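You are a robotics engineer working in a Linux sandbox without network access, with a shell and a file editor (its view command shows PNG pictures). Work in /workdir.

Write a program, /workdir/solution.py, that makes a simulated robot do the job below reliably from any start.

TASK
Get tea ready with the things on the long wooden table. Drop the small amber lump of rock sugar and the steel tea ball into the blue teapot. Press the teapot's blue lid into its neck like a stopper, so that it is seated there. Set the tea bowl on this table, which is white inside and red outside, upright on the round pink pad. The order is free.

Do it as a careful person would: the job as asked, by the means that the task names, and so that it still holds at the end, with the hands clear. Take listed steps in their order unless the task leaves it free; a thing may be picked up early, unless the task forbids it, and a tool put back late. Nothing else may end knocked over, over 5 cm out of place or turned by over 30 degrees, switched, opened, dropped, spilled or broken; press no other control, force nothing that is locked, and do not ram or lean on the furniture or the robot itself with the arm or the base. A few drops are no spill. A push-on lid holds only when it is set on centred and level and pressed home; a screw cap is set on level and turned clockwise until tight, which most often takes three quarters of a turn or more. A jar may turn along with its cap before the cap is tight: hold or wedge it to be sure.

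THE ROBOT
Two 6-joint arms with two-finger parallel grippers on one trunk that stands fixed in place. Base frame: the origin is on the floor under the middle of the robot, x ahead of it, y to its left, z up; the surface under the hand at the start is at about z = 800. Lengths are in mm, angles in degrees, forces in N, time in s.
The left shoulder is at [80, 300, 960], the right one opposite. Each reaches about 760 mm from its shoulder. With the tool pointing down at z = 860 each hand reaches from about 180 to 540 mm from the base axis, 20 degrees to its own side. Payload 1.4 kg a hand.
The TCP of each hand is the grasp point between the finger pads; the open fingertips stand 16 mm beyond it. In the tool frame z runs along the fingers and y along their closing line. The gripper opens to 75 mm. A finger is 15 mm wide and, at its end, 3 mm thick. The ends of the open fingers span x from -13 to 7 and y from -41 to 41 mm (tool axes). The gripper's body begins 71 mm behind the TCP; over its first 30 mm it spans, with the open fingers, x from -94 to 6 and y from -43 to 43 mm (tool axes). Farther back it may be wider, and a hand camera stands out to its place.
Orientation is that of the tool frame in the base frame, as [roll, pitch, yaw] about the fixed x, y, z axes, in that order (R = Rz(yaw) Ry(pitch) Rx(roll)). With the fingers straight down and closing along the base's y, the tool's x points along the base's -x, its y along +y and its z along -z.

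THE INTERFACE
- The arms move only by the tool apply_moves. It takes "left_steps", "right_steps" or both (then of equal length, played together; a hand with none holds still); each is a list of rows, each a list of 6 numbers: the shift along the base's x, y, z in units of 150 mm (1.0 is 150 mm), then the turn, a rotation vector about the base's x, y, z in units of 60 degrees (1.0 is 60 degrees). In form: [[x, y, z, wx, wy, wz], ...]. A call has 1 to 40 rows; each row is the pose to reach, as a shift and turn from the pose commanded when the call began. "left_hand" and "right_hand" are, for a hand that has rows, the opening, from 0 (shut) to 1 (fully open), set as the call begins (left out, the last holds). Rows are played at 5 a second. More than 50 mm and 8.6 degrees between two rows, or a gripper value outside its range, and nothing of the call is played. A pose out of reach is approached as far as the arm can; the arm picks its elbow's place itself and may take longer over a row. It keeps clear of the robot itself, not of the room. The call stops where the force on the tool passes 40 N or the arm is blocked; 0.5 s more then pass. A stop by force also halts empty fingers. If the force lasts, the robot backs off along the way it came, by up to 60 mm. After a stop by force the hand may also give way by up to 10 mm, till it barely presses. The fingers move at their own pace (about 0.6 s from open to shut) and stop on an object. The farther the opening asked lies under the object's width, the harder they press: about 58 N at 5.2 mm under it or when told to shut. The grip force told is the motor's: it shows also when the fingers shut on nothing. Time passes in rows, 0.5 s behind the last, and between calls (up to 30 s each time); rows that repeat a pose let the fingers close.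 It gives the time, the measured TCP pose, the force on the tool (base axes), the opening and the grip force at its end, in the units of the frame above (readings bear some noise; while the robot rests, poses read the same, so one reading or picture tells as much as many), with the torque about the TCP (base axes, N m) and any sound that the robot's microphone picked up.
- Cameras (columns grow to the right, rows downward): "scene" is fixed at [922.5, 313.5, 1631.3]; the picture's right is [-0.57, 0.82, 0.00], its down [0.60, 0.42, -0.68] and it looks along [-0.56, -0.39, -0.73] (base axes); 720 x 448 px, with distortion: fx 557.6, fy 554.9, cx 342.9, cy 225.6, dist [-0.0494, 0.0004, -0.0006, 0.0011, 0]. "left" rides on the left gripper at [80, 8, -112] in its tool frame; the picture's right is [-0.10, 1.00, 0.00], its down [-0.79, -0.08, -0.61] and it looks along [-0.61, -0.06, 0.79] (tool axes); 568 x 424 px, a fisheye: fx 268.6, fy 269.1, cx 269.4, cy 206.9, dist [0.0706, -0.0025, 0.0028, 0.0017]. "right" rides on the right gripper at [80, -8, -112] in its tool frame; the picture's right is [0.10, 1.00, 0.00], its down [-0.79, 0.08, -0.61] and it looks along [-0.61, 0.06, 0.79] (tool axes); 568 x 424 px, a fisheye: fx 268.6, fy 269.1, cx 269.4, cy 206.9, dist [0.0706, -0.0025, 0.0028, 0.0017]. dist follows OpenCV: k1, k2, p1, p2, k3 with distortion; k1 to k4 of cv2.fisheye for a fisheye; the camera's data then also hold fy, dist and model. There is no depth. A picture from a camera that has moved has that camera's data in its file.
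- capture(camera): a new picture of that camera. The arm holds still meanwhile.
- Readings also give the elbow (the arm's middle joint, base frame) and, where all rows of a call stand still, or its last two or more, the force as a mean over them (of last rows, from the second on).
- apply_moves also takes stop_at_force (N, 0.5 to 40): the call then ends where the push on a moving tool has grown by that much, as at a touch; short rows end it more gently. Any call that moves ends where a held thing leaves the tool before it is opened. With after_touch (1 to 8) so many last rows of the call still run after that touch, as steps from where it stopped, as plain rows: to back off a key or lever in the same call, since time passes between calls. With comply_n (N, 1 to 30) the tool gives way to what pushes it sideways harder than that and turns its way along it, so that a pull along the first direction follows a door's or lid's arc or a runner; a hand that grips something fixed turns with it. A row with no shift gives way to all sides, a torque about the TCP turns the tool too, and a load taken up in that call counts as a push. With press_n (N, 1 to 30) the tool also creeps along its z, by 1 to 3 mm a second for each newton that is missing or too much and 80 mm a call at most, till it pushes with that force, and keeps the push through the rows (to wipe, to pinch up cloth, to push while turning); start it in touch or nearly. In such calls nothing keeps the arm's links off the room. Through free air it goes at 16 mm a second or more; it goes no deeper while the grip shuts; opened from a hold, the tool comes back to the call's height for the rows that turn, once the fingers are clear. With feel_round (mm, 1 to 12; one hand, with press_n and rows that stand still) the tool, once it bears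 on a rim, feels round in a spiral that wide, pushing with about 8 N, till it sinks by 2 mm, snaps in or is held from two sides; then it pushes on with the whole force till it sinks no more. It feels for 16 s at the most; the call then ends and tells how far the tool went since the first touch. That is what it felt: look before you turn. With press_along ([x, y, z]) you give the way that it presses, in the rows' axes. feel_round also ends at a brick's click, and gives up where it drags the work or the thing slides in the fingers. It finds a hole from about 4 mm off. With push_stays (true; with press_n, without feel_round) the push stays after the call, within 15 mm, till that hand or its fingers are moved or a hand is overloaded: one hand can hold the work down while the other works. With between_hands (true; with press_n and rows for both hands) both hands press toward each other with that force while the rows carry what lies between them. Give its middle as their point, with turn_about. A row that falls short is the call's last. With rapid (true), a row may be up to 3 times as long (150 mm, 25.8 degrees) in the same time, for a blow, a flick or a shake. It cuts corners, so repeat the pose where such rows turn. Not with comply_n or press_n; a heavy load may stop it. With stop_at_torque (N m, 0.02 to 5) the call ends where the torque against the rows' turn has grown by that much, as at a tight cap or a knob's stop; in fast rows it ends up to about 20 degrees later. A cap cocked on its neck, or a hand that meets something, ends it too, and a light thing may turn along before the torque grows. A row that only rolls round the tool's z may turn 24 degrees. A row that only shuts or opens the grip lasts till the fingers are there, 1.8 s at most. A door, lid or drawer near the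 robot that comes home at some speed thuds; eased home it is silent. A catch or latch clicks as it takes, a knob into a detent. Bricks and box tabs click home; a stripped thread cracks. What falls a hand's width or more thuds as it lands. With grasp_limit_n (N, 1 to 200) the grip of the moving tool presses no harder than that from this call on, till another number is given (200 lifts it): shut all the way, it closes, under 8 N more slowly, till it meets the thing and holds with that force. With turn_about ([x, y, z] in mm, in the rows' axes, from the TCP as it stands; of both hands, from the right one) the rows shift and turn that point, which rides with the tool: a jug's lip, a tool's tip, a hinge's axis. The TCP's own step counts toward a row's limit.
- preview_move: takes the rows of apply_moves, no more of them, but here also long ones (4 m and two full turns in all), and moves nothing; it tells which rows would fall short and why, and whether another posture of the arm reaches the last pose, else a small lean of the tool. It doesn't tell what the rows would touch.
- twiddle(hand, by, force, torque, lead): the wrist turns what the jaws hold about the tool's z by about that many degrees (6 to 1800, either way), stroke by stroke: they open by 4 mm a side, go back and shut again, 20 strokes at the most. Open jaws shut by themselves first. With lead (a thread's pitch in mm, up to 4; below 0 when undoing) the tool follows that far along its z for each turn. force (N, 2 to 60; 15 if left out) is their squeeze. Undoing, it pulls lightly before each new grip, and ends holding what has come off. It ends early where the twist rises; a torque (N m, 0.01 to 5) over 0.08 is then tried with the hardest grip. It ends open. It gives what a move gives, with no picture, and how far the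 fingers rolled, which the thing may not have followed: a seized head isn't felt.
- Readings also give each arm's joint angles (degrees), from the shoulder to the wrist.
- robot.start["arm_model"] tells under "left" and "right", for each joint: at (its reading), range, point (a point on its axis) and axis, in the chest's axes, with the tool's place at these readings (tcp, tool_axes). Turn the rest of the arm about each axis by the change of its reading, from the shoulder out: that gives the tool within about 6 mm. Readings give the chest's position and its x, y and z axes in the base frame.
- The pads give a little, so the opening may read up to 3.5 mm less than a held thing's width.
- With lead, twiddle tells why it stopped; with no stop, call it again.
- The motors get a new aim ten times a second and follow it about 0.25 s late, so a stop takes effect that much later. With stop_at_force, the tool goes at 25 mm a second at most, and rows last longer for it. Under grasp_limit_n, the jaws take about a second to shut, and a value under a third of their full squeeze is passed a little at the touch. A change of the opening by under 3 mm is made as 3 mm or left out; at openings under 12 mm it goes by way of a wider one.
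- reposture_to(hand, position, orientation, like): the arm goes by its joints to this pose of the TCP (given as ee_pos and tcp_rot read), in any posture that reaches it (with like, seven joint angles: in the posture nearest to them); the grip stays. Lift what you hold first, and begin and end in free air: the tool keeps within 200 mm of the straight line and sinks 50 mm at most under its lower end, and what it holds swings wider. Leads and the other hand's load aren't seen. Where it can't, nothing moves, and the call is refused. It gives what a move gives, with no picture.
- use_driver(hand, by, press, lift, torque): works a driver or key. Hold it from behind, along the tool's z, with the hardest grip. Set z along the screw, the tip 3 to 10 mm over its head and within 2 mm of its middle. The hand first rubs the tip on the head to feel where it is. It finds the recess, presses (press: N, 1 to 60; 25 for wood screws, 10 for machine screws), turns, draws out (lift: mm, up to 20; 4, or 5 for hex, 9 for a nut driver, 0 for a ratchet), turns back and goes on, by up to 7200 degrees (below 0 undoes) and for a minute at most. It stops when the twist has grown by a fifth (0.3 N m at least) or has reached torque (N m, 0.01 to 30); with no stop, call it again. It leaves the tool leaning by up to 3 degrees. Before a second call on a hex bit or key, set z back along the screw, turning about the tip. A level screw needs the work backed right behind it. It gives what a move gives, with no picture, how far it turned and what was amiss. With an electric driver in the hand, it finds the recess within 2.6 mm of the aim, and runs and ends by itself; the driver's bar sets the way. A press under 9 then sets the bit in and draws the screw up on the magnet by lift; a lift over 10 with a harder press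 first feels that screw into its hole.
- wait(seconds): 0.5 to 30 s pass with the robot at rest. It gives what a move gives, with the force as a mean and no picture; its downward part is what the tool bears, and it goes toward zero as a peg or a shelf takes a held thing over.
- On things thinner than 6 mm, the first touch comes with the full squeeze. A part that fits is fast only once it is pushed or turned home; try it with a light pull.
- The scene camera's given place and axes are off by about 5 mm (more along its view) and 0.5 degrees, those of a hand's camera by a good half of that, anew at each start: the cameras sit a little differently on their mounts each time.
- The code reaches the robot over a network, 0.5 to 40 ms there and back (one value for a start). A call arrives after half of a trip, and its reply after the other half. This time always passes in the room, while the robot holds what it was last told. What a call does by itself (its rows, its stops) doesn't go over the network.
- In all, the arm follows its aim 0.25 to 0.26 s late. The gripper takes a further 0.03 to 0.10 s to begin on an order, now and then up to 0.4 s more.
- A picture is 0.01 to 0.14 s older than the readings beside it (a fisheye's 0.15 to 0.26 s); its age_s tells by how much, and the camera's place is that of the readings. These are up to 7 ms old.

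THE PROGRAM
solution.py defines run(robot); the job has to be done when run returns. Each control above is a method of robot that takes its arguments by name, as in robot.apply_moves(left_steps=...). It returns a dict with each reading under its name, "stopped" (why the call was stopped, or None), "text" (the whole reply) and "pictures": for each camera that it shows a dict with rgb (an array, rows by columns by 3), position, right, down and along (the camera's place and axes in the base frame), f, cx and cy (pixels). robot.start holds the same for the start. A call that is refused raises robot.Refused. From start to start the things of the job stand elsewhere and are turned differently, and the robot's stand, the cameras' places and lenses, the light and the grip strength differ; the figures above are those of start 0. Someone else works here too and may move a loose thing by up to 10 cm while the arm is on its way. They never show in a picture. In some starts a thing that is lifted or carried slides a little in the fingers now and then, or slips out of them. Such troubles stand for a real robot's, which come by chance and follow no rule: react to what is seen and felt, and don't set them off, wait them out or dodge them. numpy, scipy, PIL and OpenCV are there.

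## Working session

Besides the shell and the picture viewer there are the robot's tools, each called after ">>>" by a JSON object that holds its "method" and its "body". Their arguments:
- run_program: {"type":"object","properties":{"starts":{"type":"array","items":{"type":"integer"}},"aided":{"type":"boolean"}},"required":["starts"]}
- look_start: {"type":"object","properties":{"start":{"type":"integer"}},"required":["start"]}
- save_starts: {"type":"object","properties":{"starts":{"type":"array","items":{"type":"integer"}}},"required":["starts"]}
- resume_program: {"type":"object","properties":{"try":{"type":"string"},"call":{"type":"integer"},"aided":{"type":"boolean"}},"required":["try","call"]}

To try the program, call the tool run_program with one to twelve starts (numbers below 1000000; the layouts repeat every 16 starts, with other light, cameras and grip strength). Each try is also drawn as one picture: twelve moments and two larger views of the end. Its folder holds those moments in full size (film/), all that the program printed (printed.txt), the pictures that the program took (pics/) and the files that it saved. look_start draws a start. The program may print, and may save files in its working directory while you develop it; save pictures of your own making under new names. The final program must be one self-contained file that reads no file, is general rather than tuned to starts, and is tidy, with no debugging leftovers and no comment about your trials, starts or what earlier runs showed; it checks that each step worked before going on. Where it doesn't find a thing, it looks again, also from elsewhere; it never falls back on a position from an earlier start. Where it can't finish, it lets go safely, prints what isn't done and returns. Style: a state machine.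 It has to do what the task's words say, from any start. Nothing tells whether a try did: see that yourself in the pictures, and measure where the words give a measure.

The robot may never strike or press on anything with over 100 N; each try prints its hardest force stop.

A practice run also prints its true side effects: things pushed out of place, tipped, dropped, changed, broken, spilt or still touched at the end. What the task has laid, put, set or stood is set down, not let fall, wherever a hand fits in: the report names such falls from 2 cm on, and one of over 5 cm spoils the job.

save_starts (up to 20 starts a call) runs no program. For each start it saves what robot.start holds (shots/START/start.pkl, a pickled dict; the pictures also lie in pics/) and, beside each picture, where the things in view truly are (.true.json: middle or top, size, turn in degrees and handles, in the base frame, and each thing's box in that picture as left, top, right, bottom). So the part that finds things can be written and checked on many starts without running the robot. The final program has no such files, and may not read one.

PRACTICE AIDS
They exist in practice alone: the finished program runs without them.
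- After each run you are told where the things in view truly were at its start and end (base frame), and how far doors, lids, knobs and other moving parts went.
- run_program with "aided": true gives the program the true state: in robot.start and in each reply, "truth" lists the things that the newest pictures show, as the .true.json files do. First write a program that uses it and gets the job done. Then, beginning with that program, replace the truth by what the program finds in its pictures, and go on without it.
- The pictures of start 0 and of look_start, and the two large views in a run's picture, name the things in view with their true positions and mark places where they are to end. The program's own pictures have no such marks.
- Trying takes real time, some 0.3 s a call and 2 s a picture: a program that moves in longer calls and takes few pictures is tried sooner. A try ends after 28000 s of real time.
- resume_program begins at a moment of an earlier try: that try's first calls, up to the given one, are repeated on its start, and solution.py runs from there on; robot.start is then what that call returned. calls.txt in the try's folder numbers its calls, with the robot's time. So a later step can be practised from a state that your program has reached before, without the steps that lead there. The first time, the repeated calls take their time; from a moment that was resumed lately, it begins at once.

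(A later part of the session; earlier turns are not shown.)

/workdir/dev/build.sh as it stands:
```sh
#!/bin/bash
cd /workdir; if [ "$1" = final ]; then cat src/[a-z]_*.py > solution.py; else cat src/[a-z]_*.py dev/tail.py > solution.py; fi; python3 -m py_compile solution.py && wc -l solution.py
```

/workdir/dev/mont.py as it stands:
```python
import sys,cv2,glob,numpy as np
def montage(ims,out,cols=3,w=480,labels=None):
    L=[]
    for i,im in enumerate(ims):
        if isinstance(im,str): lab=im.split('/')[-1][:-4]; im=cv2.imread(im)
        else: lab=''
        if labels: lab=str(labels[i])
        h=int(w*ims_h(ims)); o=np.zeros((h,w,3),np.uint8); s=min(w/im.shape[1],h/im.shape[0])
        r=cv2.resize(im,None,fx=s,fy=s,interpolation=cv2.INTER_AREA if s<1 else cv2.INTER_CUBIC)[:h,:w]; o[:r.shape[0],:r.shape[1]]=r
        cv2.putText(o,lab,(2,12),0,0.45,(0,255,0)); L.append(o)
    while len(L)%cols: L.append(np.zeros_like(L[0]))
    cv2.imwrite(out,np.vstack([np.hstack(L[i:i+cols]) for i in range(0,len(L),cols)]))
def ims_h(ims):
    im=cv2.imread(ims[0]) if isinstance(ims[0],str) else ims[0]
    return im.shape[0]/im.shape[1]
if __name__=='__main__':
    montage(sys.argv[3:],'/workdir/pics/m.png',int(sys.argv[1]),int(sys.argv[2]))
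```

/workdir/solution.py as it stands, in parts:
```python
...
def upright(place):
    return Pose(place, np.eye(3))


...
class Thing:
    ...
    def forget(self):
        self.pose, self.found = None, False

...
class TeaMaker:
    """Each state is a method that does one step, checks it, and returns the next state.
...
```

```bash
cd /workdir && cat src/d_things.py src/f_world.py
```

```text
# ---------------------------------------------------------------------------------------------
# The things and their outlines
# ---------------------------------------------------------------------------------------------

@dataclass(frozen=True)
class Outline:
    """The edge of an ellipsoid on a thing's axis, with a colour inside it.  A flat one is a circle.

    A circle painted on a cone shows only where the cone, whose normal rises by slope, faces the eye.
    """
    colour: str
    radii: tuple
    height: float
    slope: float = 90.0

    def points(self, pose, eye, count, grow=0.0):
        centre = pose.place([0, 0, self.height])[..., None, :]
        local = (eye - centre) @ pose.R / self.radii
        toward, far = unit(local), np.maximum(length(local), 1.01)[..., None]
        second = unit(np.cross(toward, [1, 0, 0]))
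        ring = circle(count)[:, :1] * np.cross(second, toward) + circle(count)[:, 1:2] * second
        size = np.sqrt(1 - far ** -2) * (1 + grow / self.radii[0])
        return centre + ((toward / far + size * ring) * self.radii) @ pose.R.T

    def shown(self, pose, eye, points):
        slope = np.radians(self.slope)
        normals = (circle(points.shape[-2]) * np.cos(slope) + UP * np.sin(slope)) @ pose.R.T
        return (self.slope == 90) | (np.sum(normals * unit(eye - points), -1) > 0.2)


@dataclass(frozen=True)
class Silhouette(Outline):
    """The edge of a convex, turned body whose rings are given as (radius, height)."""
    rings: tuple = ()

    def points(self, pose, eye, count, grow=0.0):
        centre = pose.place([0, 0, self.height])[..., None, :]
        local = (eye - centre) @ pose.R
        toward, second = unit(local), unit(np.cross(local, [1, 0, 0]))
        ways = circle(count)[:, :1] * np.cross(second, toward) + circle(count)[:, 1:2] * second
        extremes = np.array([unit(ways * [1, 1, 0]) * r + UP * (z - self.height) for r, z in self.rings])
        extent = np.max(np.sum(extremes * ways, -1) / (1 - np.sum(extremes * toward, -1) / length(local)), 0)
        radii = np.min(extent[..., None, :] / np.maximum(circle(count) @ circle(count).T, 0.01), -1)
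        return centre + (ways * (radii[..., None] + grow)) @ pose.R.T


@dataclass(eq=False)
class Thing:
    """A thing of the job, with the width at which it is gripped and the squeeze that it bears.

    Its profile lists (radius, height).  Its pose is that of its foot, where it was seen last;
    found tells whether the last look for it succeeded, and tried lists the tool's poses for taking it so far.
    """
    name: str
    outlines: tuple
    profile: tuple
    least_score: float
    width: float = 0.0
    squeeze: float = 0.0
    pose: Pose = None
    found: bool = False
    tried: list = field(default_factory=list)

    @property
    def radius(self):
        return max(radius for radius, _ in self.profile)

    @property
    def opening(self):
        """The gap between the fingers for taking it."""
        return min(self.width + 28, FULL_GAP)

    @property
    def is_toppled(self):
        return self.pose is not None and self.pose.tilt > 90

    @property
    def may_have_fallen(self):
        return self.pose is None and bool(self.tried)

    def forget(self):
        self.pose, self.found = None, False

    def hull(self, pose=None):
        return (pose or self.pose).place(np.vstack([circle(16) * r + UP * z for r, z in self.profile]))

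    def tubes(self):
        """Upright tubes that enclose it: x, y, inner and outer radius, top."""
        x, y, z = self.pose.p
        return [(x, y, -1, radius, z + height) for radius, height in self.profile[1:]]

    @property
    def margin(self):
        """How far inside and outside its outline colours are compared."""
        return min(0.15 * self.outlines[0].radii[0] + 4.5, 15)

    def visibility(self, view, places):
        """From 0 to 1: whether the view is near and steep enough to tell the thing at these places."""
        steepness = (view.pose.p[2] - TABLE) / np.maximum(apart(places, view.pose.p) - self.radius - 170, 1)
        return ramp(self.margin / view.pixel_size(places), 1.2, 3.5) * ramp(steepness, 0.48, 0.68)

    def probes(self, poses, eye):
        """Rings of points that show its colour, and last one that does not."""
        return [self.outlines[0].points(poses, eye, 12, grow) for grow in (-self.margin, self.margin)]

    def is_promising(self, score):
        return score >= self.least_score

    def search(self, views, grounded, centre, reach):
        """Places within reach of centre where its colour shows: (place, score, each view's score).

        views lists (view, clear pixels); later ones count more, as the thing may have been moved.
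        """
        step = 0.7 * self.margin
        grid = box(*(np.arange(-int(r / step), int(r / step) + 1) * step for r in reach), [0])
        places = grounded(centre + grid)
        found, seen = np.zeros((2, len(views), len(grid)))
        for i, (view, clear) in enumerate(views):
            image = view.likeness(self.outlines[0].colour)
            weight = 1.4 ** (i + 1 - len(views)) * self.visibility(view, places)
            for part in np.array_split(np.flatnonzero(weight), len(grid) // 2000 + 1):
                uv = view.project(np.array(self.probes(upright(places[part]), view.pose.p)))
                free = sample(clear, uv).min(0) > 0.99
                fall = np.clip(sample(image, uv[:-1]).max(0) - sample(image, uv[-1]), -0.3, 1)
                found[i, part], seen[i, part] = weight[part] * np.mean([free * fall, free], -1)
        score = found.sum(0) / (seen.sum(0) + 0.2)
        peaks, least = [], 0.6 * score.max()
        while len(peaks) < 4 and score.max() >= least and self.is_promising(score.max()):
            best = score.argmax()
            peaks.append((places[best], score[best], found[:, best] / (seen[:, best] + 0.05)))
            score[length(grid - grid[best]) < 2.5 * self.margin] = -1
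        return peaks

    def fit(self, views, pose, spread, slack, more=()):
        """The pose near this one that fits the views, the share of the outlines seen there, and their length."""
        def predict(x):
            parts = []
            for (view, clear), outline in itertools.product(views, self.outlines + more):
                points = outline.points(pose.moved(x), view.pose.p, 60)
                uv = view.project(points)
                parts.append((view.contrast(outline.colour), clear, uv, outward(uv),
                              outline.shown(pose.moved(x), view.pose.p, points)))
            return parts

        pixel = min(view.pixel_size(pose.p) for view, _ in views)
        reaches = np.round(np.geomspace(max(slack / pixel, 3), max(1.5 / pixel, 2), 5))
        x, share, count = fit_edges(predict, np.maximum(spread, 1e-3), reaches, max(1.2 / pixel, 1.5))
        return pose.moved(x), share, count / 60

    def is_near(self, place):
        return self.pose is not None and apart(place, self.pose.p) < 12

    def refine(self, views, place, spread):
        """Like fit, for the thing standing upright near this place."""
        return self.fit(views, upright(place), [spread, spread, 1, 0, 0, 0], spread + 4)


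class Pad(Thing):
    RADIUS, TOP = 160.0, 15.0


class Lump(Thing):
    """A longish thing; the x axis of its pose runs along it."""

    def refine(self, views, place, spread):
        fits = [self.fit(views, Pose(place, about(2, yaw)), [6, 6, 1, 0, 0, 30], 6) for yaw in (0, 45, 90, 135)]
        return max(fits, key=lambda fit: fit[1])


class Ball(Thing):
    """The tea ball.  After a fall it may lie on its side, and its stem may point any way."""

    FALLEN_PROFILE = ((46, 0), (46, 28), (10, 64))

    def refine(self, views, place, spread):
        if self.may_have_fallen:
            self.profile = self.FALLEN_PROFILE
        return super().refine(views, place, spread)


class Dish(Thing):
    """A thing that may, after a fall, lean on something or lie about as FALLEN tells, turned any way."""

    FALLEN = Pose(np.array([-22.0, 0.0, 10.0]), about(1, 25))
    UNDERSIDE = ()

    @property
    def is_tilted(self):
        return self.pose is not None and self.pose.tilt > 7

    def tubes(self):
        if not self.is_tilted:
            return super().tubes()
        hull = self.hull()
        middle = (hull.min(0) + hull.max(0)) / 2
        return [(*middle[:2], -1, apart(hull, middle).max(), hull[:, 2].max())]

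    def is_promising(self, score):
        """After a fall it may show less of its colour."""
        return super().is_promising(2 * score if self.may_have_fallen else score)

    def refine(self, views, place, spread):
        if self.may_have_fallen:
            return self.fit_stance(views, place)
        if not self.is_tilted:
            return super().refine(views, place, spread)
        return self.fit(views, Pose(np.r_[place[:2], self.pose.p[2]], self.pose.R), [spread, spread, 1, 0, 0, 0],
                        spread + 4, self.UNDERSIDE if self.is_toppled else ())

    def fit_stance(self, views, place):
        """Like refine, for any way in which it can lie.  One view alone does not tell which it is."""
        def fitted(*arguments):
            pose, share, extent = self.fit(views, *arguments)
            return pose, share * (pose.tilt < self.FALLEN.tilt + 24), extent

        fits = [fitted(Pose(place, about(2, azimuth)) @ self.FALLEN, [8, 8, 3, 6, 6, 15], 14, self.UNDERSIDE)
                for azimuth in range(0, 360, 30)]
        fallen, standing = max(fits, key=lambda fit: fit[1] ** 2 * fit[2]), super().refine(views, place, 10)
        fits = [fitted(guess[0], [3, 3, 3, 5, 5, 5], 8) for guess in (fallen, standing)]
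        pose, share, extent = max(fits, key=lambda fit: fit[1])
        return pose if pose.tilt > 7 else upright(pose.p), share * (share > 0.55 and extent > 1.4), extent


class Lid(Dish):
    """The lid.  Toppled, it lies on its knob and its rim; propped on the edge of its plug, it sinks onto its foot."""

    FALLEN = Pose(np.array([-8.0, 0.0, 40.0]), about(1, 133))
    PROPPED = Pose(np.array([9.0, 0.0, 24.0]), about(1, 45))
    UNDERSIDE = (Outline("white", (31, 31, 0.1), 0, slope=-89), Outline("blue", (10, 10, 10), 44))
    BLOB = Outline("blue", (40, 40, 40), 26)

    def probes(self, poses, eye):
        if self.may_have_fallen or self.is_toppled:
            return [self.BLOB.points(poses, eye, 12, grow) for grow in (-32, -22, -12, -3, 12)]
        return super().probes(poses, eye)


class Teapot(Thing):
    """The teapot; the x axis of its pose runs through spout and handle."""

    MOUTH, RIM, SEAT = 34.0, 116.0, 104.0

    @property
    def seat(self):
        """Where the foot of the seated lid is."""
        return self.pose.p + self.SEAT * UP

    def wings(self):
        """Convex bodies round spout and handle."""
        return [self.pose.place(box((60 * way, 118 * way), (-12, 12), (25, self.RIM))) for way in (-1, 1)]

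    def tubes(self):
        wings = self.pose.place(box((-108, -92, -76, 76, 92, 108), [0], [self.RIM]))
        return ([(x, y, self.MOUTH, radius + 4, top) for x, y, _, radius, top in super().tubes()]
                + [(x, y, -1, 17, top) for x, y, top in wings])

    def refine(self, views, place, spread):
        pose, *quality = super().refine(views, place, spread)
        if self.is_near(pose.p):
            return Pose(pose.p, self.pose.R), *quality
        turns = Pose(pose.p, about(2, np.arange(0, 180, 4)))
        probes = turns.place(box((-110, -100, -90, -80, 80, 90, 100, 110), [0], (50, 65, 80, 95)))
        blue = 0
        for view, clear in views:
            beside = view.without([self.hull(pose)], clear) * view.likeness("blue")
            blue = blue + sample(beside, view.project(probes)).sum(-1)
        return Pose(pose.p, turns.R[np.argmax(blue)]), *quality

    def is_covered(self, view):
        """Whether its mouth looks blue in the view, as under the lid."""
        uv = view.project(self.pose.place(np.vstack([circle(12) * r + self.RIM * UP for r in (10, 17, 24)])))
        clear = sample(view.clear, uv) > 0.99
        return clear.sum() > 6 and sample(view.likeness("blue"), uv[clear]).mean() > 0.45


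def tea_things():
    """The things, the large ones first."""
    belly = ((43, 1), (52, 12), (60, 25), (64.5, 40), (66, 55), (64.5, 70), (58, 85), (48, 100), (38.5, 116))
    ball = ((10.5, 0.5), (17.5, 13), (21.5, 20.5), (17.5, 29.5), (12, 35), (5, 38))
    return (Pad("pad", (Outline("pink", (160, 160, 3), 13),), ((167, 0), (167, 15)), 0.35),
            Teapot("teapot", (Silhouette("blue", (65, 65, 62), 56, rings=belly),
                              Outline("blue", (47.8, 47.8, 0.1), 100, slope=30),
                              Outline("unblue", (34.6, 34.6, 0.1), 115.7, slope=89)),
                   ((48, 0), (67, 35), (67, 78), (54, 100), (40, 117)), 0.28, 4, 40),
            Dish("tea bowl", (Outline("white", (57, 57, 0.5), 52),), ((28, 0), (47, 25), (58, 53)), 0.45, 4, 35),
            Lid("lid", (Outline("blue", (41, 41, 3.5), 12.5),),
                ((34, 0), (42, 9), (42, 17), (20, 25), (11, 54)), 0.45, 20, 60),
            Lump("sugar", (Outline("amber", (13.5, 9.2, 7.8), 8),), ((14, 0), (14, 16)), 0.3, 19, 7),
            Ball("tea ball", (Silhouette("steel", (21, 21, 19), 20, rings=ball),),
                 ((12, 0), (23, 20), (20, 36), (10, 64)), 0.32, 42, 20))


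# ---------------------------------------------------------------------------------------------
# What is known of the table
# ---------------------------------------------------------------------------------------------

class World:
    """The arms, the cameras and the things."""

    MIDDLE, EXTENT = np.array([570.0, 0.0, TABLE]), (345.0, 580.0)

    def __init__(self, robot):
        self.robot = robot
        self.arms = [Arm(robot, side) for side in SIDES]
        self.things = tea_things()
        self.pad, self.pot, self.bowl, self.lid, self.sugar, self.ball = self.things
        self.first_shots = [(View(robot.start["pictures"][arm.side]), arm, arm.q) for arm in self.arms]
        self.atlas = None
        self.sightings = []

    def capture(self, camera):
        return View(self.robot.capture(camera=camera)["pictures"][camera])

    def register(self, view, arm, q, gap):
        """Mask the gripper and its load in a hand camera's view, and find the view's true pose."""
        view.pose = arm.linkage.mount
        view.past_hand = view.without(hand_parts(gap)[:4])
        view.clear = view.without([arm.load.hull(arm.held)] if arm.load else [], view.past_hand, border=6)
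        self.atlas.add(view, arm.linkage, q)
        return view

    def look(self, arm):
        return self.register(self.capture(arm.side), arm, arm.q, arm.gap)

    def overview(self):
        view = self.capture("scene")
        view.pose = self.atlas.scene.pose if self.atlas else view.given
        view.clear = view.without([body for arm in self.arms for body in arm.bodies()])
        return view

    def calibrate(self, scene, shots):
        """Set up the atlas from an overview and from (view, arm, joint angles) with open fingers."""
        for arm in self.arms:
            views = [view for view, owner, _ in shots + self.first_shots if owner is arm]
            arm.linkage.mount = fit_mount(views, arm.linkage.mount, FULL_GAP)
        self.atlas = Atlas(scene, [arm.linkage for arm in self.arms])
        views = [self.register(view, arm, q, FULL_GAP) for view, arm, q in shots + self.first_shots]
        return views[:len(shots)]

    def standing(self, but=()):
        return [thing for thing in self.things if thing.pose is not None and thing not in but]

    @property
    def lid_is_on(self):
        return self.lid.pose is not None and self.lid.pose.p[2] > TABLE + 0.75 * Teapot.SEAT

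    @property
    def bowl_is_on_pad(self):
        return apart(self.bowl.pose.p, self.pad.pose.p) < Pad.RADIUS - 45

    def masked(self, views, thing):
        """Each view with the pixels that neither the robot nor other things take up."""
        under = self.pot if thing is self.lid and self.lid_is_on else None
        hulls = [other.hull() for other in self.standing((self.pad, thing, under))]
        if thing is self.lid and self.pot.pose is not None:
            hulls += self.pot.wings()
        return [(view, view.without(hulls)) for view in views]

    def grounded(self, places, thing):
        """The places, moved to the height at which the thing would stand there."""
        places = np.array(places, float)
        places[..., 2] = TABLE
        if self.pad.pose is not None and thing is not self.pad:
            places[..., 2] += Pad.TOP * (apart(places, self.pad.pose.p) < Pad.RADIUS)
        if thing is self.lid and self.lid_is_on:
            places[..., 2] += Teapot.SEAT * (apart(places, self.pot.pose.p) < Teapot.MOUTH)
        return places

    def locate(self, thing, views, reach=None, around=None):
        """Find a thing: within reach of its last place or of another thing, or anywhere.  True if it was found."""
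        views, options = self.masked(views, thing), []
        good = [view for view in views if thing.pose is not None and thing.visibility(view[0], thing.pose.p) > 0.2]
        if good:
            pose, share, extent = thing.refine(good, self.grounded(thing.pose.p, thing), 3)
            if share > 0.28 and extent > 0.2:
                options.append((1.5 * share ** 2 * extent, pose))
        area = ((around or thing).pose.p, (reach, reach)) if reach else (self.MIDDLE, self.EXTENT)
        for place, score, each in thing.search(views, lambda places: self.grounded(places, thing), *area):
            showing = [view for view, own in zip(views, each) if own > 0.6 * score]
            pose, share, extent = thing.refine(showing, place, 6)
            if share > 0.33 and extent > 0.3 * len(thing.outlines):
                options.append((share ** 2 * extent, pose))
        if options:
            thing.pose = max(options, key=lambda option: option[0])[1]
            self.sightings.append(thing.pose.p)
            if thing is self.pot and self.lid_is_on:
                self.lid.pose = upright(self.pot.seat)
        thing.found = bool(options)
        return thing.found

    def find(self, things, views):
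        """Look for those of the things that are missing.  True if none is missing any more."""
        if not self.lid.found and self.pot.pose is not None and self.pot.is_covered(views[-1]):
            self.lid.pose, self.lid.found = upright(self.pot.seat), True
        return all([thing.found or self.locate(thing, views) for thing in things])

    def is_gone(self, thing, view):
        """Whether the view shows the thing's place well, and the thing does not stand there."""
        if thing.visibility(view, thing.pose.p) < 0.4:
            return False
        pose, share, extent = thing.refine(self.masked([view], thing), self.grounded(thing.pose.p, thing), 3)
        return extent > 0.4 * len(thing.outlines) and (share < 0.33 or not thing.is_near(pose.p))

    def refresh(self, view, but=()):
        """Follow things that have been moved.  True if there were any."""
        moved = False
        for thing in self.standing((*but, self.lid) if self.lid_is_on else but):
            before = thing.pose
            if self.is_gone(thing, view) and self.locate(thing, [view], 130):
                moved |= not thing.is_near(before.p)
        return moved

    def measure_load(self, arm, view):
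        """Find how the lid or the bowl lies in the hand, where it may have slid or swung."""
        if arm.load not in (self.lid, self.bowl):
            return
        options, outward_and_down = [], unit(arm.pose.R[:, 2] - UP)
        for slide, swing in itertools.product((0, 8, 16) if arm.load is self.bowl else (0,), (0, 14, -14, 28, -28)):
            guess = Pose(arm.pose.p + slide * outward_and_down, arm.pose.R @ about(1, swing)) @ arm.held
            pose, share, extent = arm.load.fit([(view, view.past_hand)], guess, [3, 3, 3, 5, 5, 0], 8)
            stray = length(arm.load_pose.step_to(pose)[:3])
            if share > (0.65 if stray > 7 else 0.35) and extent > 0.25:
                options.append((share - 0.015 * stray, pose))
        if options:
            arm.held = arm.pose.inverse() @ max(options, key=lambda option: option[0])[1]

    def clearance(self, poses, gap, but=(), held=None):
        """How far a hand, and its load, stay from table, robot and things at each of these poses."""
        parts = hand_parts(gap)
        points = poses.place(np.vstack(parts + ([held] if held is not None else [])))
        room = np.hypot(np.maximum(points[..., 0] - 150, 0), np.maximum(points[..., 2] - 910, 0)).min(-1)
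        room = np.minimum(room, points[:, 2 * len(parts[0]):, 2].min(-1) - TABLE)
        xs, ys, zs = np.ascontiguousarray(np.moveaxis(points, -1, 0), np.float32)
        for x, y, inner, outer, top in np.float32([tube for thing in self.standing(but) for tube in thing.tubes()]):
            radial = np.sqrt((xs - x) ** 2 + (ys - y) ** 2)
            aside = np.maximum(np.maximum(radial - outer, inner - radial), 0)
            room = np.minimum(room, np.sqrt((aside ** 2 + np.maximum(zs - top, 0) ** 2).min(-1)))
        return room
```

```bash
cd /workdir && cat src/g_plan.py; cat dev/x_lid.py; cat dev/inject.py
```

```text
# ---------------------------------------------------------------------------------------------
# Choosing poses and routes.  A plan is (cost, pose); one that cannot be done costs infinitely much.
# ---------------------------------------------------------------------------------------------

LEANS = (-16.0, -8.0, 0.0, 8.0, 16.0, 22.0, 28.0, 33.0, 38.0, 42.0, 45.0, 48.0)
RELAY_COST = 40.0
TEAPOT_SLIDE = 40.0
HIGH_MARGIN, LOW_MARGIN = 25.0, 20.0


def cheapest(plans):
    cost, choice = min(plans, key=lambda plan: plan[0], default=(np.inf, None))
    return cost, choice if cost < np.inf else None


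def holding(point, at, R):
    """The tool's pose, turned by R, that has this point at the place 'at' of the tool frame."""
    return Pose(np.array(point, float) - R @ np.array(at, float), R)


def rim_pinch(roll, slant=0):
    """The tool in the lid's frame, with one finger on its plug and one on its dome."""
    return holding((-30, 0, 12), (-2.5, 0, 0), facing(0, 90 + slant, roll))


def grasps(world, thing):
    """Plans for the tool in a thing's frame: bowl and teapot are taken by the wall, the lid by its knob."""
    if thing.is_toppled:
        return [((slant / 12) ** 2, rim_pinch(roll, slant)) for roll in (-90, 90) for slant in (0, 12, 24, 36)]
    if thing in (world.bowl, world.pot):
        rim, wall = ((-56, 0, 52), 22) if thing is world.bowl else ((-37, 0, Teapot.RIM), -22)
        return [((lean / 35) ** 2, holding(rim, (-4, 0, -7), facing(0, wall, roll) @ about(1, -lean)))
                for roll in (-90, 90) for lean in (0, 15, 28, 40)]
    height, at = {world.lid: (44, (-2.5, 0, 3)), world.ball: (21, (-2, 0, 2)), world.sugar: (8, (2, 0, 11))}[thing]
    return [((lean / 24) ** 2, holding((0, 0, height), at, facing(0, lean))) for lean in LEANS]


def best_turn(world, arm, foot, grasp, gap, but, held=None, prefer=None, onward=30 * UP):
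    """Turn a grasp about the z axis of the pose foot for the best reach and clearance.

    The arm must also, or nearly, reach the pose drawn back for a look, and the pose shifted onward.
    """
    poses = Pose(foot.p, foot.R @ about(2, np.arange(-180.0, 180.0, 5.0))) @ grasp
    q = np.array([arm.linkage.rough_joints(each) for each in (poses, poses.backed(70), poses.shifted(onward))])
    slack = arm.chain.slack(q)
    fit = np.flatnonzero((slack[0] > 2.5) & (slack.min(0) > -4))
    if not len(fit):
        return np.inf, None
    poses, slack, q = poses[fit], np.maximum(slack.min(0)[fit], 1.5), q[0, fit]
    room = np.minimum(world.clearance(poses, gap, but, held),
                      world.clearance(poses.backed(40), gap, but) + 5)
    cost = ((6 / slack) ** 2 + (8 / np.maximum(room, 0.1)) ** 2 + (q[:, 4] / 40) ** 2 + (q[:, 5] / 110) ** 2
            + (prefer(poses) if prefer else 0))
    return cheapest((cost[i], poses[i]) for i in np.flatnonzero(room > 3.5))


def plan_drop(world, arm, thing, held):
    """The pose from which a held thing drops into the teapot by the shortest way."""
    centre, plans = held.place([0, 0, thing.outlines[0].height]), []
    for lean, height in itertools.product(range(0, 51, 10), (-6, 6, 18, 28, 38)):
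        grasp = holding((0, 0, Teapot.RIM + height), centre, facing(0, lean))
        cost, pose = best_turn(world, arm, world.pot.pose, grasp, thing.width + 2, (thing,), thing.hull(held))
        plans.append((cost + (lean / 40) ** 2 + ((height + 6) / 14) ** 2, pose))
    return cheapest(plans)


def plan_standing(world, arm, thing, held, places, costs):
    """The pose at which a held thing stands upright at one of these places, apart from the other things."""
    for x, y, _, radius, _ in (tube for other in world.standing((thing, world.pad)) for tube in other.tubes()):
        costs = np.where(apart(places, np.array([x, y, 0])) > radius + thing.radius + 20, costs, np.inf)
    plans = []
    for i in np.argsort(costs):
        if costs[i] < cheapest(plans)[0]:
            cost, pose = best_turn(world, arm, upright(places[i]), held.inverse(), thing.opening, (thing,))
            plans.append((cost + costs[i], pose))
    return cheapest(plans)


def plan_delivery(world, arm, thing, held):
    """The pose at which a held thing is where it is to go; the bowl as near the pad's middle as can be."""
    if thing is world.lid:
        return best_turn(world, arm, upright(world.pot.seat), held.inverse(), thing.opening, (thing,))
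    if thing is not world.bowl:
        return plan_drop(world, arm, thing, held)
    middle, short = world.pad.pose.p + Pad.TOP * UP, np.arange(0, 101, 10)
    inward = unit((arm.chain.root - middle) * [1, 1, 0])
    return plan_standing(world, arm, thing, held, middle + np.outer(short, inward), (short / 20) ** 2)


def plan_parking(world, arm, thing, held):
    """The pose at which a held thing stands on the bare table, if possible between the arms.

    The table is known to reach as far as things have been seen on it.
    """
    low, high = np.min(world.sightings, 0), np.max(world.sightings, 0)
    places = box(np.arange(max(low[0] + 40, 300), 571, 30), np.arange(low[1] + 20, high[1] - 20, 30), [TABLE])
    if world.pad.pose is not None:
        places = places[apart(places, world.pad.pose.p) > world.pad.radius + thing.radius]
    return plan_standing(world, arm, thing, held, places, (apart(places, np.array([380, 0, 0])) / 60) ** 2)


def askew(poses, thing):
    """By how much the fingers' closing line is off the line across a thing."""
    off = angle_between(poses.R[..., 1] * [1, 1, 0], thing.pose.R[:, 1])
    return np.minimum(off, 180 - off)


def plan_pick(world, thing):
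    """The arm and the pose for taking a thing, so that it can be brought to its place or to the other arm.

    From the third try on, the poses that were tried before are shunned.
    """
    def prefer(poses):
        cost = sum(2 * (angle_between(poses.R[..., 0], pose.R[:, 0]) < 20) for pose in thing.tried[1:])
        if thing.is_toppled:
            return cost + (angle_between(poses.R[..., 2], -UP) / 30) ** 4
        if thing is world.sugar:
            return cost + np.minimum((askew(poses, thing) / 10) ** 2, 3 + ((90 - askew(poses, thing)) / 8) ** 2)
        return cost

    plans = []
    for arm, (extra, grasp) in itertools.product(world.arms, grasps(world, thing)):
        cost, pose = best_turn(world, arm, thing.pose, grasp, thing.opening, (thing,), prefer=prefer)
        if cost + extra < cheapest(plans)[0]:
            onward = 0 if thing.is_toppled else plan_delivery(world, arm, thing, grasp.inverse())[0]
            plans.append((cost + extra + min(onward, RELAY_COST), (arm, pose)))
    return cheapest(plans)


def plan_slide(world):
    """The arm, the pose and the shift for sliding the teapot to where it has most room."""
    pot, plans = world.pot, []
    tubes, shifts = np.array(pot.tubes()), TEAPOT_SLIDE * circle(24)
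    gaps = [apart(tubes[:, :3] + shifts[:, None], other.pose.p) - tubes[:, 3] - other.radius
            for other in world.standing((pot,))]
    shift = shifts[np.argmax(np.min(gaps, (0, 2)))]
    for arm, (extra, grasp) in itertools.product(world.arms, grasps(world, pot)):
        cost, pose = best_turn(world, arm, pot.pose, grasp, pot.opening, (pot,), onward=shift,
                               prefer=lambda poses: (askew(poses, pot) / 30) ** 6)
        plans.append((cost + extra, (arm, pose, shift)))
    return cheapest(plans)


def lack_of_room(world, arm, poses, margin):
    """How much of a margin the hand and its load lack along a way; less of it is asked near the way's ends."""
    poses = Pose(np.array([pose.p for pose in poses]), np.array([pose.R for pose in poses]))
    room = world.clearance(poses, max(arm.gap, 1), (arm.load,), arm.load.hull(arm.held) if arm.load else None)
    if room.min() < min(room[0] - 1, room[-1] - 1, 4):
        return np.inf
    asked = np.min([room[end] - 2 + 0.2 * length(poses.p - poses.p[end]) for end in (0, -1)], 0)
    return max(np.max(np.minimum(asked, margin) - room), 0)


def high_ways(arm, goal):
    """Corners, as joint angles, of ways up, across and down to a pose; the lowest first."""
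    def height(steps):
        return max(arm.pose.p[2] + rises[steps[0]], goal.p[2] + rises[steps[1]]), sum(steps)

    rises = (0, 30, 60, 90, 120, 160, 200)
    up, down = ([arm.linkage.joints(pose.shifted(rise * UP)) for rise in rises] for pose in (arm.pose, goal))
    return [[arm.q] + up[1:first + 1] + down[last::-1]
            for first, last in sorted(itertools.product(range(len(rises)), repeat=2), key=height)]


def low_ways(world, arm, goal):
    """Corners of level ways to a pose, the shortest first: aside, ahead past what is between, and back in."""
    begin, end, ways = arm.load_pose, goal @ arm.held, []
    for aside, ahead, back in itertools.product(range(-330, 331, 30), (0.5, 0.75, 0.95), (0, 10)):
        out = begin.p + [0, aside, 0]
        past = Pose(out + [ahead, 0, 1] * (end.p - begin.p), end.R)
        ways += [[begin, begin.shifted([-back, 0, 0]), Pose(out, about(2, yaw) @ begin.R), past, end]
                 for yaw in (0, aside / 20)]
    for way in sorted(ways, key=lambda way: length(np.diff([pose.p for pose in way], axis=0)).sum()):
        corners = [pose @ arm.held.inverse() for pose in way]
        poses = between(corners, 30)
        if (lack_of_room(world, arm, corners[:1] + poses, LOW_MARGIN) < 8
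                and min(arm.chain.slack(arm.linkage.joints(pose)) for pose in corners[2:4]) > 2):
            yield [arm.q] + [arm.linkage.joints(pose) for pose in poses]


def plan_way(world, arm, ways, margin, enough):
    """Joint angles along the first way that lacks little enough of a margin, or else along the one that lacks least."""
    plans = []
    for corners in ways:
        path = np.vstack([np.linspace(a, b, int(np.abs(b - a).max() / 2) + 1, endpoint=False)
                          for a, b in zip(corners, corners[1:])] + corners[-1:])
        plans.append((lack_of_room(world, arm, [arm.linkage.true_pose(q) for q in path], margin), path))
        if plans[-1][0] <= enough:
            break
    return cheapest(plans)


def route(world, arm, goal):
    """Joint angles that lead to a pose.  The bowl goes round things if it can, so that it has not far to fall."""
    lack, path = plan_way(world, arm, low_ways(world, arm, goal) if arm.load is world.bowl else (), LOW_MARGIN, 3)
    if lack > 8:
        path = plan_way(world, arm, high_ways(arm, goal), HIGH_MARGIN, 0)[1]
    if path is None:
        raise Setback(f"no free way for the {arm.side} hand")
    return path

# ---- dev only: resume with only the (fallen) lid to do ----
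_survey=TeaMaker.survey
def survey(self):
    _survey(self); w=self.world
    self.done|={w.ball,w.sugar}; del self.jobs[w.bowl]
    w.lid.forget(); w.lid.tried=[upright(np.zeros(3))]
    return self.choose
TeaMaker.survey=survey

# ---- dev only: lose the load part way through the first carry of chosen things ----
_rng=np.random.default_rng(int(abs(__import__('os').getpid())))
_todo={'tea ball':1,'sugar':1,'lid':1,'tea bowl':1}
_follow=Arm.follow
def _lossy(self,path,stride,gap=None):
    if self.load and stride==28 and _todo.get(self.load.name) and len(path)>6 and (self.load.name!='tea bowl' or _rng.random()<.45):
        _todo[self.load.name]-=1; n=int(len(path)*_rng.uniform(.15,.95))+1
        _follow(self,path[:max(n,2)],stride,gap); print(_n(),'INJECT',self.load.name,'at',self.load_pose.p)
        self.play([self.aim]*3,self.gap+9); self.play([self.aim]*6,0)
        raise Setback('injected loss')
    _follow(self,path,stride,gap)
Arm.follow=_lossy
```

```bash
cd /workdir && cat > dev/x_ball.py <<'EOF'

# ---- dev only: resume with a fallen ball ----
_survey=TeaMaker.survey
def survey(self):
    _survey(self); w=self.world
    self.done|={w.sugar}; del self.jobs[w.bowl]; del self.jobs[w.lid]
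    w.ball.forget(); w.ball.tried=[upright(np.zeros(3))]
    return self.choose
TeaMaker.survey=survey
EOF
cp solution.py old/solution_049.py; cat dev/x_ball.py >> solution.py; sed -n 20,45p runs/048_start8/calls.txt | cut -c1-160; grep -n "" runs/048_start8/trace.txt | sed -n 1,60p | cut -c1-200
```

```text
20 33.2 s capture
21 37.5 s apply_moves
22 39.1 s apply_moves
23 39.1 s capture
24 39.2 s capture
25 43.5 s apply_moves
26 45.2 s apply_moves
27 49.1 s apply_moves
28 50.9 s apply_moves
29 53.6 s apply_moves
30 57.2 s apply_moves
31 57.2 s capture
32 60.7 s apply_moves
33 60.7 s capture
34 63.3 s apply_moves
35 63.3 s capture
36 67.5 s apply_moves
37 71.1 s apply_moves
38 71.1 s capture
39 73.2 s apply_moves
40 73.2 s capture
41 77.2 s apply_moves
42 77.2 s capture
43 82.8 s apply_moves
44 82.8 s capture
45 85.1 s apply_moves
1:#0 STATE survey None
2:   #13 look 334 [-1.7  2.9  3.1  0.5  0.1 -0.5]
3:   #13 look 198 [-6.3  6.2  1.3  3.4 -1.1 -6.3]
4:   #13 look 174 [ 1.8  1.4 -4.   0.   0.   0.3]
5:   #13 locate pad 5 True [741.2  86.5 799.4]   (0.81 0.49 2.4)
6:   #13 locate teapot 5 True [475.1  73.  800.8]   (0.53 0.63 10.4)
7:   #13 locate tea bowl 5 True [333.   92.8 800.6]   (0.74 0.87 3.2)
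8:   #13 locate lid 5 True [ 451.8 -110.8  801.6]   (0.89 0.71 4.1)
9:   #13 locate sugar 5 True [564.9 281.8 800.3]   (0.74 0.82 2.8)
10:   #13 locate tea ball 5 True [458.7 269.5 800.3]   (0.61 0.69 4.1)
11:#13 STATE choose None
12:#14 STATE fetch tea ball
13:   #16 locate tea ball 1 True [456.6 269.7 800.9]  [-2.   0.1  0.6] (K 0.63 1.0) (0.45 0.65 1.0)
14:   #18 locate tea ball 1 True [456.9 269.1 800.3]  [ 0.3 -0.6 -0.7] (K 0.77 1.0) (0.47 0.73 1.0)
15:   #20 locate tea ball 1 True [456.5 268.8 800.2]  [-0.4 -0.2 -0.1] (K 0.73 1.0) (0.48 0.70 1.0)
16:   #21 grip left 0 -> 38.8 17.6 [454.7 266.8 820.3] lean 0
17:#22 STATE carry tea ball
18:#24 STATE drop tea ball
19:#25 INJECT tea ball at [471.8 204.7 948.1]
20:  #26 !! None ['heard: thud']
21:Setback: injected loss
22:#27 STATE recover tea ball
23:   #28 grip left 52 -> 52.1 0.1 [467.1 204.  970.2] lean 6
24:#29 STATE choose tea ball
25:#31 STATE search tea ball
26:   #42 locate tea ball 5 True [367.  314.6 801.5]   (0.61 0.68 3.0)
27:#42 STATE fetch tea ball
28:   #44 locate tea ball 1 True [367.9 314.5 799.4]  [ 0.9 -0.1 -2.2] (K 0.53 1.0) (0.46 0.62 1.0)
29:   #45 settled [ 2.3 -0.   2.2  0.2 -0.6 -0.1]
30:   #46 locate tea ball 1 True [367.7 313.7 800.4]  [-0.2 -0.8  1. ] (K 0.53 1.0) (0.45 0.63 1.0)
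31:   #52 locate tea ball 1 True [373.1 326.1 799.2]  [ 5.4 12.4 -1.2] (K 0.20 1.0 @368,317) (0.39 0.53 1.0)
32:   #58 grip left 0 -> 41.9 16.9 [367.5 316.1 826.6] lean 1
33:  #59 !! stopped in row 5 (left hand): the held thing left the tool; the commanded pose is now the measured one []
34:Setback: the left arm has stopped: stopped in row 5 (left hand): the held thing left the tool; the commanded pose is now the measured one
35:#59 STATE recover tea ball
36:   #60 grip left 52 -> 52.4 0.1 [366.2 307.3 855.8] lean 2
37:#61 STATE choose tea ball
38:#63 STATE search tea ball
39:   #74 locate tea ball 5 True [380.8 306.2 801. ]   (0.55 0.70 3.5)
40:#74 STATE fetch tea ball
41:   #76 locate tea ball 1 True [381.6 305.8 799.5]  [ 0.8 -0.3 -1.5] (K 0.57 1.0) (0.45 0.68 1.0)
42:   #78 locate tea ball 1 True [381.5 306.8 798.9]  [-0.1  1.  -0.5] (K 0.55 1.0) (0.46 0.60 1.0)
43:   #84 locate tea ball 1 True [382.  313.5 799.3]  [0.5 6.7 0.3] (K 0.58 1.0) (0.43 0.43 1.0)
44:   #86 grip left 0 -> 41.5 19.6 [379.9 306.8 828. ] lean 0
45:#87 STATE carry tea ball
46:#89 STATE drop tea ball
47:   #91 locate teapot 1 True [474.   73.9 800.7]  [-1.2  0.9 -0.1] (K 0.71 2.0)
48:   #97 settled [-17.9  -1.  -11.9   0.2   4.5  -0.4]
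49:   #98 locate teapot 1 False    (K 0.14 1.8 @473,75) (0.62 0.09 1.7 @482,78) (0.53 0.19 0.6 @562,38) (0.50 0.02 1.6 @485,29) (0.43 0.07 1.6 @446,107)
50:   #99 locate teapot 2 False    (K 0.24 3.0 @474,74) (0.63 0.20 3.2 @486,76) (0.42 0.08 1.8 @422,123) (0.40 0.08 3.4 @476,25) (0.39 0.08 1.6 @408,6)
51:Setback: the teapot is not where it was
52:#99 STATE recover tea ball
53:#100 STATE carry tea ball
54:#102 STATE drop tea ball
55:   #104 locate teapot 1 True [473.9  74.8 800.7]  [-0.1  0.9  0.1] (K 0.49 1.7) (0.64 0.55 1.7)
56:   #110 settled [-24.2  -0.9  -9.8   0.2   5.6  -0.4]
57:   #111 locate teapot 1 False    (K 0.10 1.8 @474,74) (0.57 0.12 1.7 @490,78) (0.50 0.06 1.6 @502,28) (0.46 0.08 1.0 @430,124) (0.44 0.15 0.6 @572,14)
58:   #112 locate teapot 2 False    (K 0.23 3.0 @475,73) (0.57 0.19 3.1 @491,77) (0.44 0.09 1.8 @430,123) (0.40 0.08 1.5 @411,9)
59:Setback: the teapot is not where it was
60:#112 STATE recover tea ball
```

>>> {"method": "resume_program", "body": {"try": "048_start8", "call": 30}}

```text
start 8: the program ran to its end; ended at 210 s after 94 calls; force stops 0; side effects: none; picture: runs/050_start8/film.png
truly, at the start (base frame, mm): rock sugar lump middle [559.0, 279.0, 808.0], turned -59.0 degrees; teapot middle [470.0, 75.0, 858.0], turned 90.0 degrees; filled tea ball middle [453.0, 267.0, 832.0], turned 100.0 degrees; teapot lid middle [446.0, -112.0, 827.0], turned 163.0 degrees; tea bowl middle [328.0, 91.0, 827.0], turned 100.0 degrees; quilted pot pad middle [740.0, 85.0, 807.0]
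truly, at the end (base frame, mm): rock sugar lump middle [559.0, 279.0, 808.0], turned -59.0 degrees; teapot middle [470.0, 75.0, 858.0], turned 90.0 degrees; teapot lid middle [446.0, -112.0, 827.0], turned 163.0 degrees; tea bowl middle [328.0, 91.0, 827.0], turned 100.0 degrees; quilted pot pad middle [740.0, 85.0, 807.0]
resumed True []
#36 Setback: the tea ball has moved
#49 Setback: the left arm has stopped: stopped in row 5 (left hand): the held thing left the tool
#91 END calls 92 cpu 32 MB 335
```

```bash
cd /workdir && dev/build.sh && cat runs/050_start8/trace.txt | cut -c1-220; cat dev/show.py
```

```text
1865 solution.py
#0 STATE survey None
   #13 look 346 [-1.3  3.   2.9  0.5  0.1 -0.6]
   #13 look 210 [-6.1  6.3 -0.4  3.5 -1.4 -6.3]
   #13 look 196 [ 1.3  1.6 -3.5  0.   0.3  0.2]
   #13 look 109 [ 3.  -1.6 -0.5 -0.1 -0.4 -0.1]
   #13 locate pad 5 True [740.8  87.4 799.6]   (0.81 0.53 2.6)
   #13 locate teapot 5 True [474.7  73.3 800.7]   (0.53 0.62 10.4)
   #13 locate tea bowl 5 True [332.5  93.  800.6]   (0.73 0.87 3.2)
   #13 locate lid 5 True [ 451.6 -110.4  801.7]   (0.88 0.74 4.0)
   #13 locate sugar 5 True [563.8 282.2 800.7]   (0.64 0.71 2.9)
   #13 locate tea ball 5 True [368.4 314.1 801.8]   (0.63 0.66 3.0)
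#13 STATE choose None
#14 STATE search tea ball
   #25 locate tea ball 5 True [367.7 313.9 802. ]   (0.63 0.74 2.0)
#25 STATE fetch tea ball
   #27 locate tea ball 1 True [367.  314.2 800.6]  [-0.7  0.3 -1.5] (K 0.70 1.0) (0.42 0.55 1.0)
   #29 locate tea ball 1 True [367.  313.5 801.2]  [-0.  -0.7  0.7] (K 0.60 1.0) (0.38 0.58 1.0)
   #34 settled [-2.  -1.1 -1.2 -0.5  0.3 -0.1]
   #35 locate tea ball 1 True [385.8 329.9 799.8]  [18.8 16.4 -1.4] (K 0.12 1.0 @363,315) (0.35 0.58 0.9)
   #36 locate tea ball 2 True [383.1 330.1 800.9]  [16.  16.6 -0.3] (K 0.48 1.7) (0.51 0.74 1.6)
Setback: the tea ball has moved
#36 STATE recover tea ball
#37 STATE choose tea ball
   #39 locate tea ball 1 True [325.7 315.5 799.9]  [-57.4 -14.7  -1. ] (K 0.00 1.0 @383,330) (0.46 0.78 1.0)
#39 STATE fetch tea ball
   #41 locate tea ball 1 True [325.6 315.9 800.3]  [-0.1  0.5  0.5] (K 0.67 1.0) (0.42 0.60 1.0)
   #43 locate tea ball 1 True [324.8 316.2 800.3]  [-0.8  0.3 -0. ] (K 0.55 1.0) (0.42 0.50 1.0)
   #47 locate tea ball 1 True [330.9 320.2 800.9]  [6.1 4.1 0.6] (K 0.65 1.0) (0.37 0.60 1.0)
   #48 grip left 0 -> 40.9 19.2 [323.2 315.  822.4] lean 22
  #49 !! stopped in row 5 (left hand): the held thing left the tool; the commanded pose is now the measured one []
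Setback: the left arm has stopped: stopped in row 5 (left hand): the held thing left the tool; the commanded pose is now the measured one
#49 STATE recover tea ball
   #50 grip left 52 -> 52.4 0.1 [325.9 314.5 858.7] lean 22
#51 STATE choose tea ball
#53 STATE search tea ball
   #64 locate tea ball 5 True [338.1 330.7 799.6]   (0.51 0.61 3.0)
#64 STATE fetch tea ball
   #66 locate tea ball 1 True [337.2 331.1 800.5]  [-0.9  0.4  0.8] (K 0.43 1.0) (0.41 0.43 1.0)
   #68 locate tea ball 1 True [339.3 328.4 800.2]  [ 2.1 -2.6 -0.3] (K 0.43 1.0) (0.40 0.43 1.0) (0.37 0.43 0.3 @223,354)
   #73 locate tea ball 1 True [337.5 329.1 801.5]  [-1.8  0.7  1.3] (K 0.57 1.0) (0.37 0.57 1.0)
   #76 grip left 0 -> 41.5 19.5 [338.4 328.9 823.3] lean 22
#77 STATE carry tea ball
#79 STATE drop tea ball
   #81 locate teapot 1 True [473.2  73.9 800.8]  [-1.6  0.5  0.1] (K 0.66 1.5)
   #84 locate teapot 1 True [473.1  73.9 800.1]  [-0.1 -0.  -0.8] (K 0.45 0.9)
   #85 grip left 51.5 -> 51.5 0.1 [470.9  75.  945. ] lean 19
#87 STATE confirm_drop tea ball
   #90 locate tea ball 2 False    
#90 STATE choose tea ball
END calls 92 cpu 32 MB 335
# show.py cols width run:call ... -> pics/m.png
import sys,os; sys.path.insert(0,'/workdir/dev')
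from replay import *
from mont import montage
ims=[];labs=[];C={}
for a in sys.argv[3:]:
    r,cs=a.split(':'); r=glob.glob('/workdir/runs/'+r)[0]; L=C.setdefault(r,None) or load_log(r); C[r]=L
    for c in cs.split(','):
        i=int(c)
        while L[i][0]!='capture': i-=1
        im=cv2.imread(list(L[i][2]['pictures'].values())[0]['file']); ims.append((255*(im/255.)**.75).astype(np.uint8)); labs.append(r.split('/')[-1]+' #%d'%i)
if os.path.exists('/workdir/pics/m.png'): os.remove('/workdir/pics/m.png')
montage(ims,'/workdir/pics/m.png',int(sys.argv[1]),int(sys.argv[2]),labs)
```

```bash
cd /workdir; python3 dev/show.py 4 480 '050_start8:27,29,35,41,47,66,73,78,81,84,88' 2>&1 | tail -3
```

```text
(no output)
```

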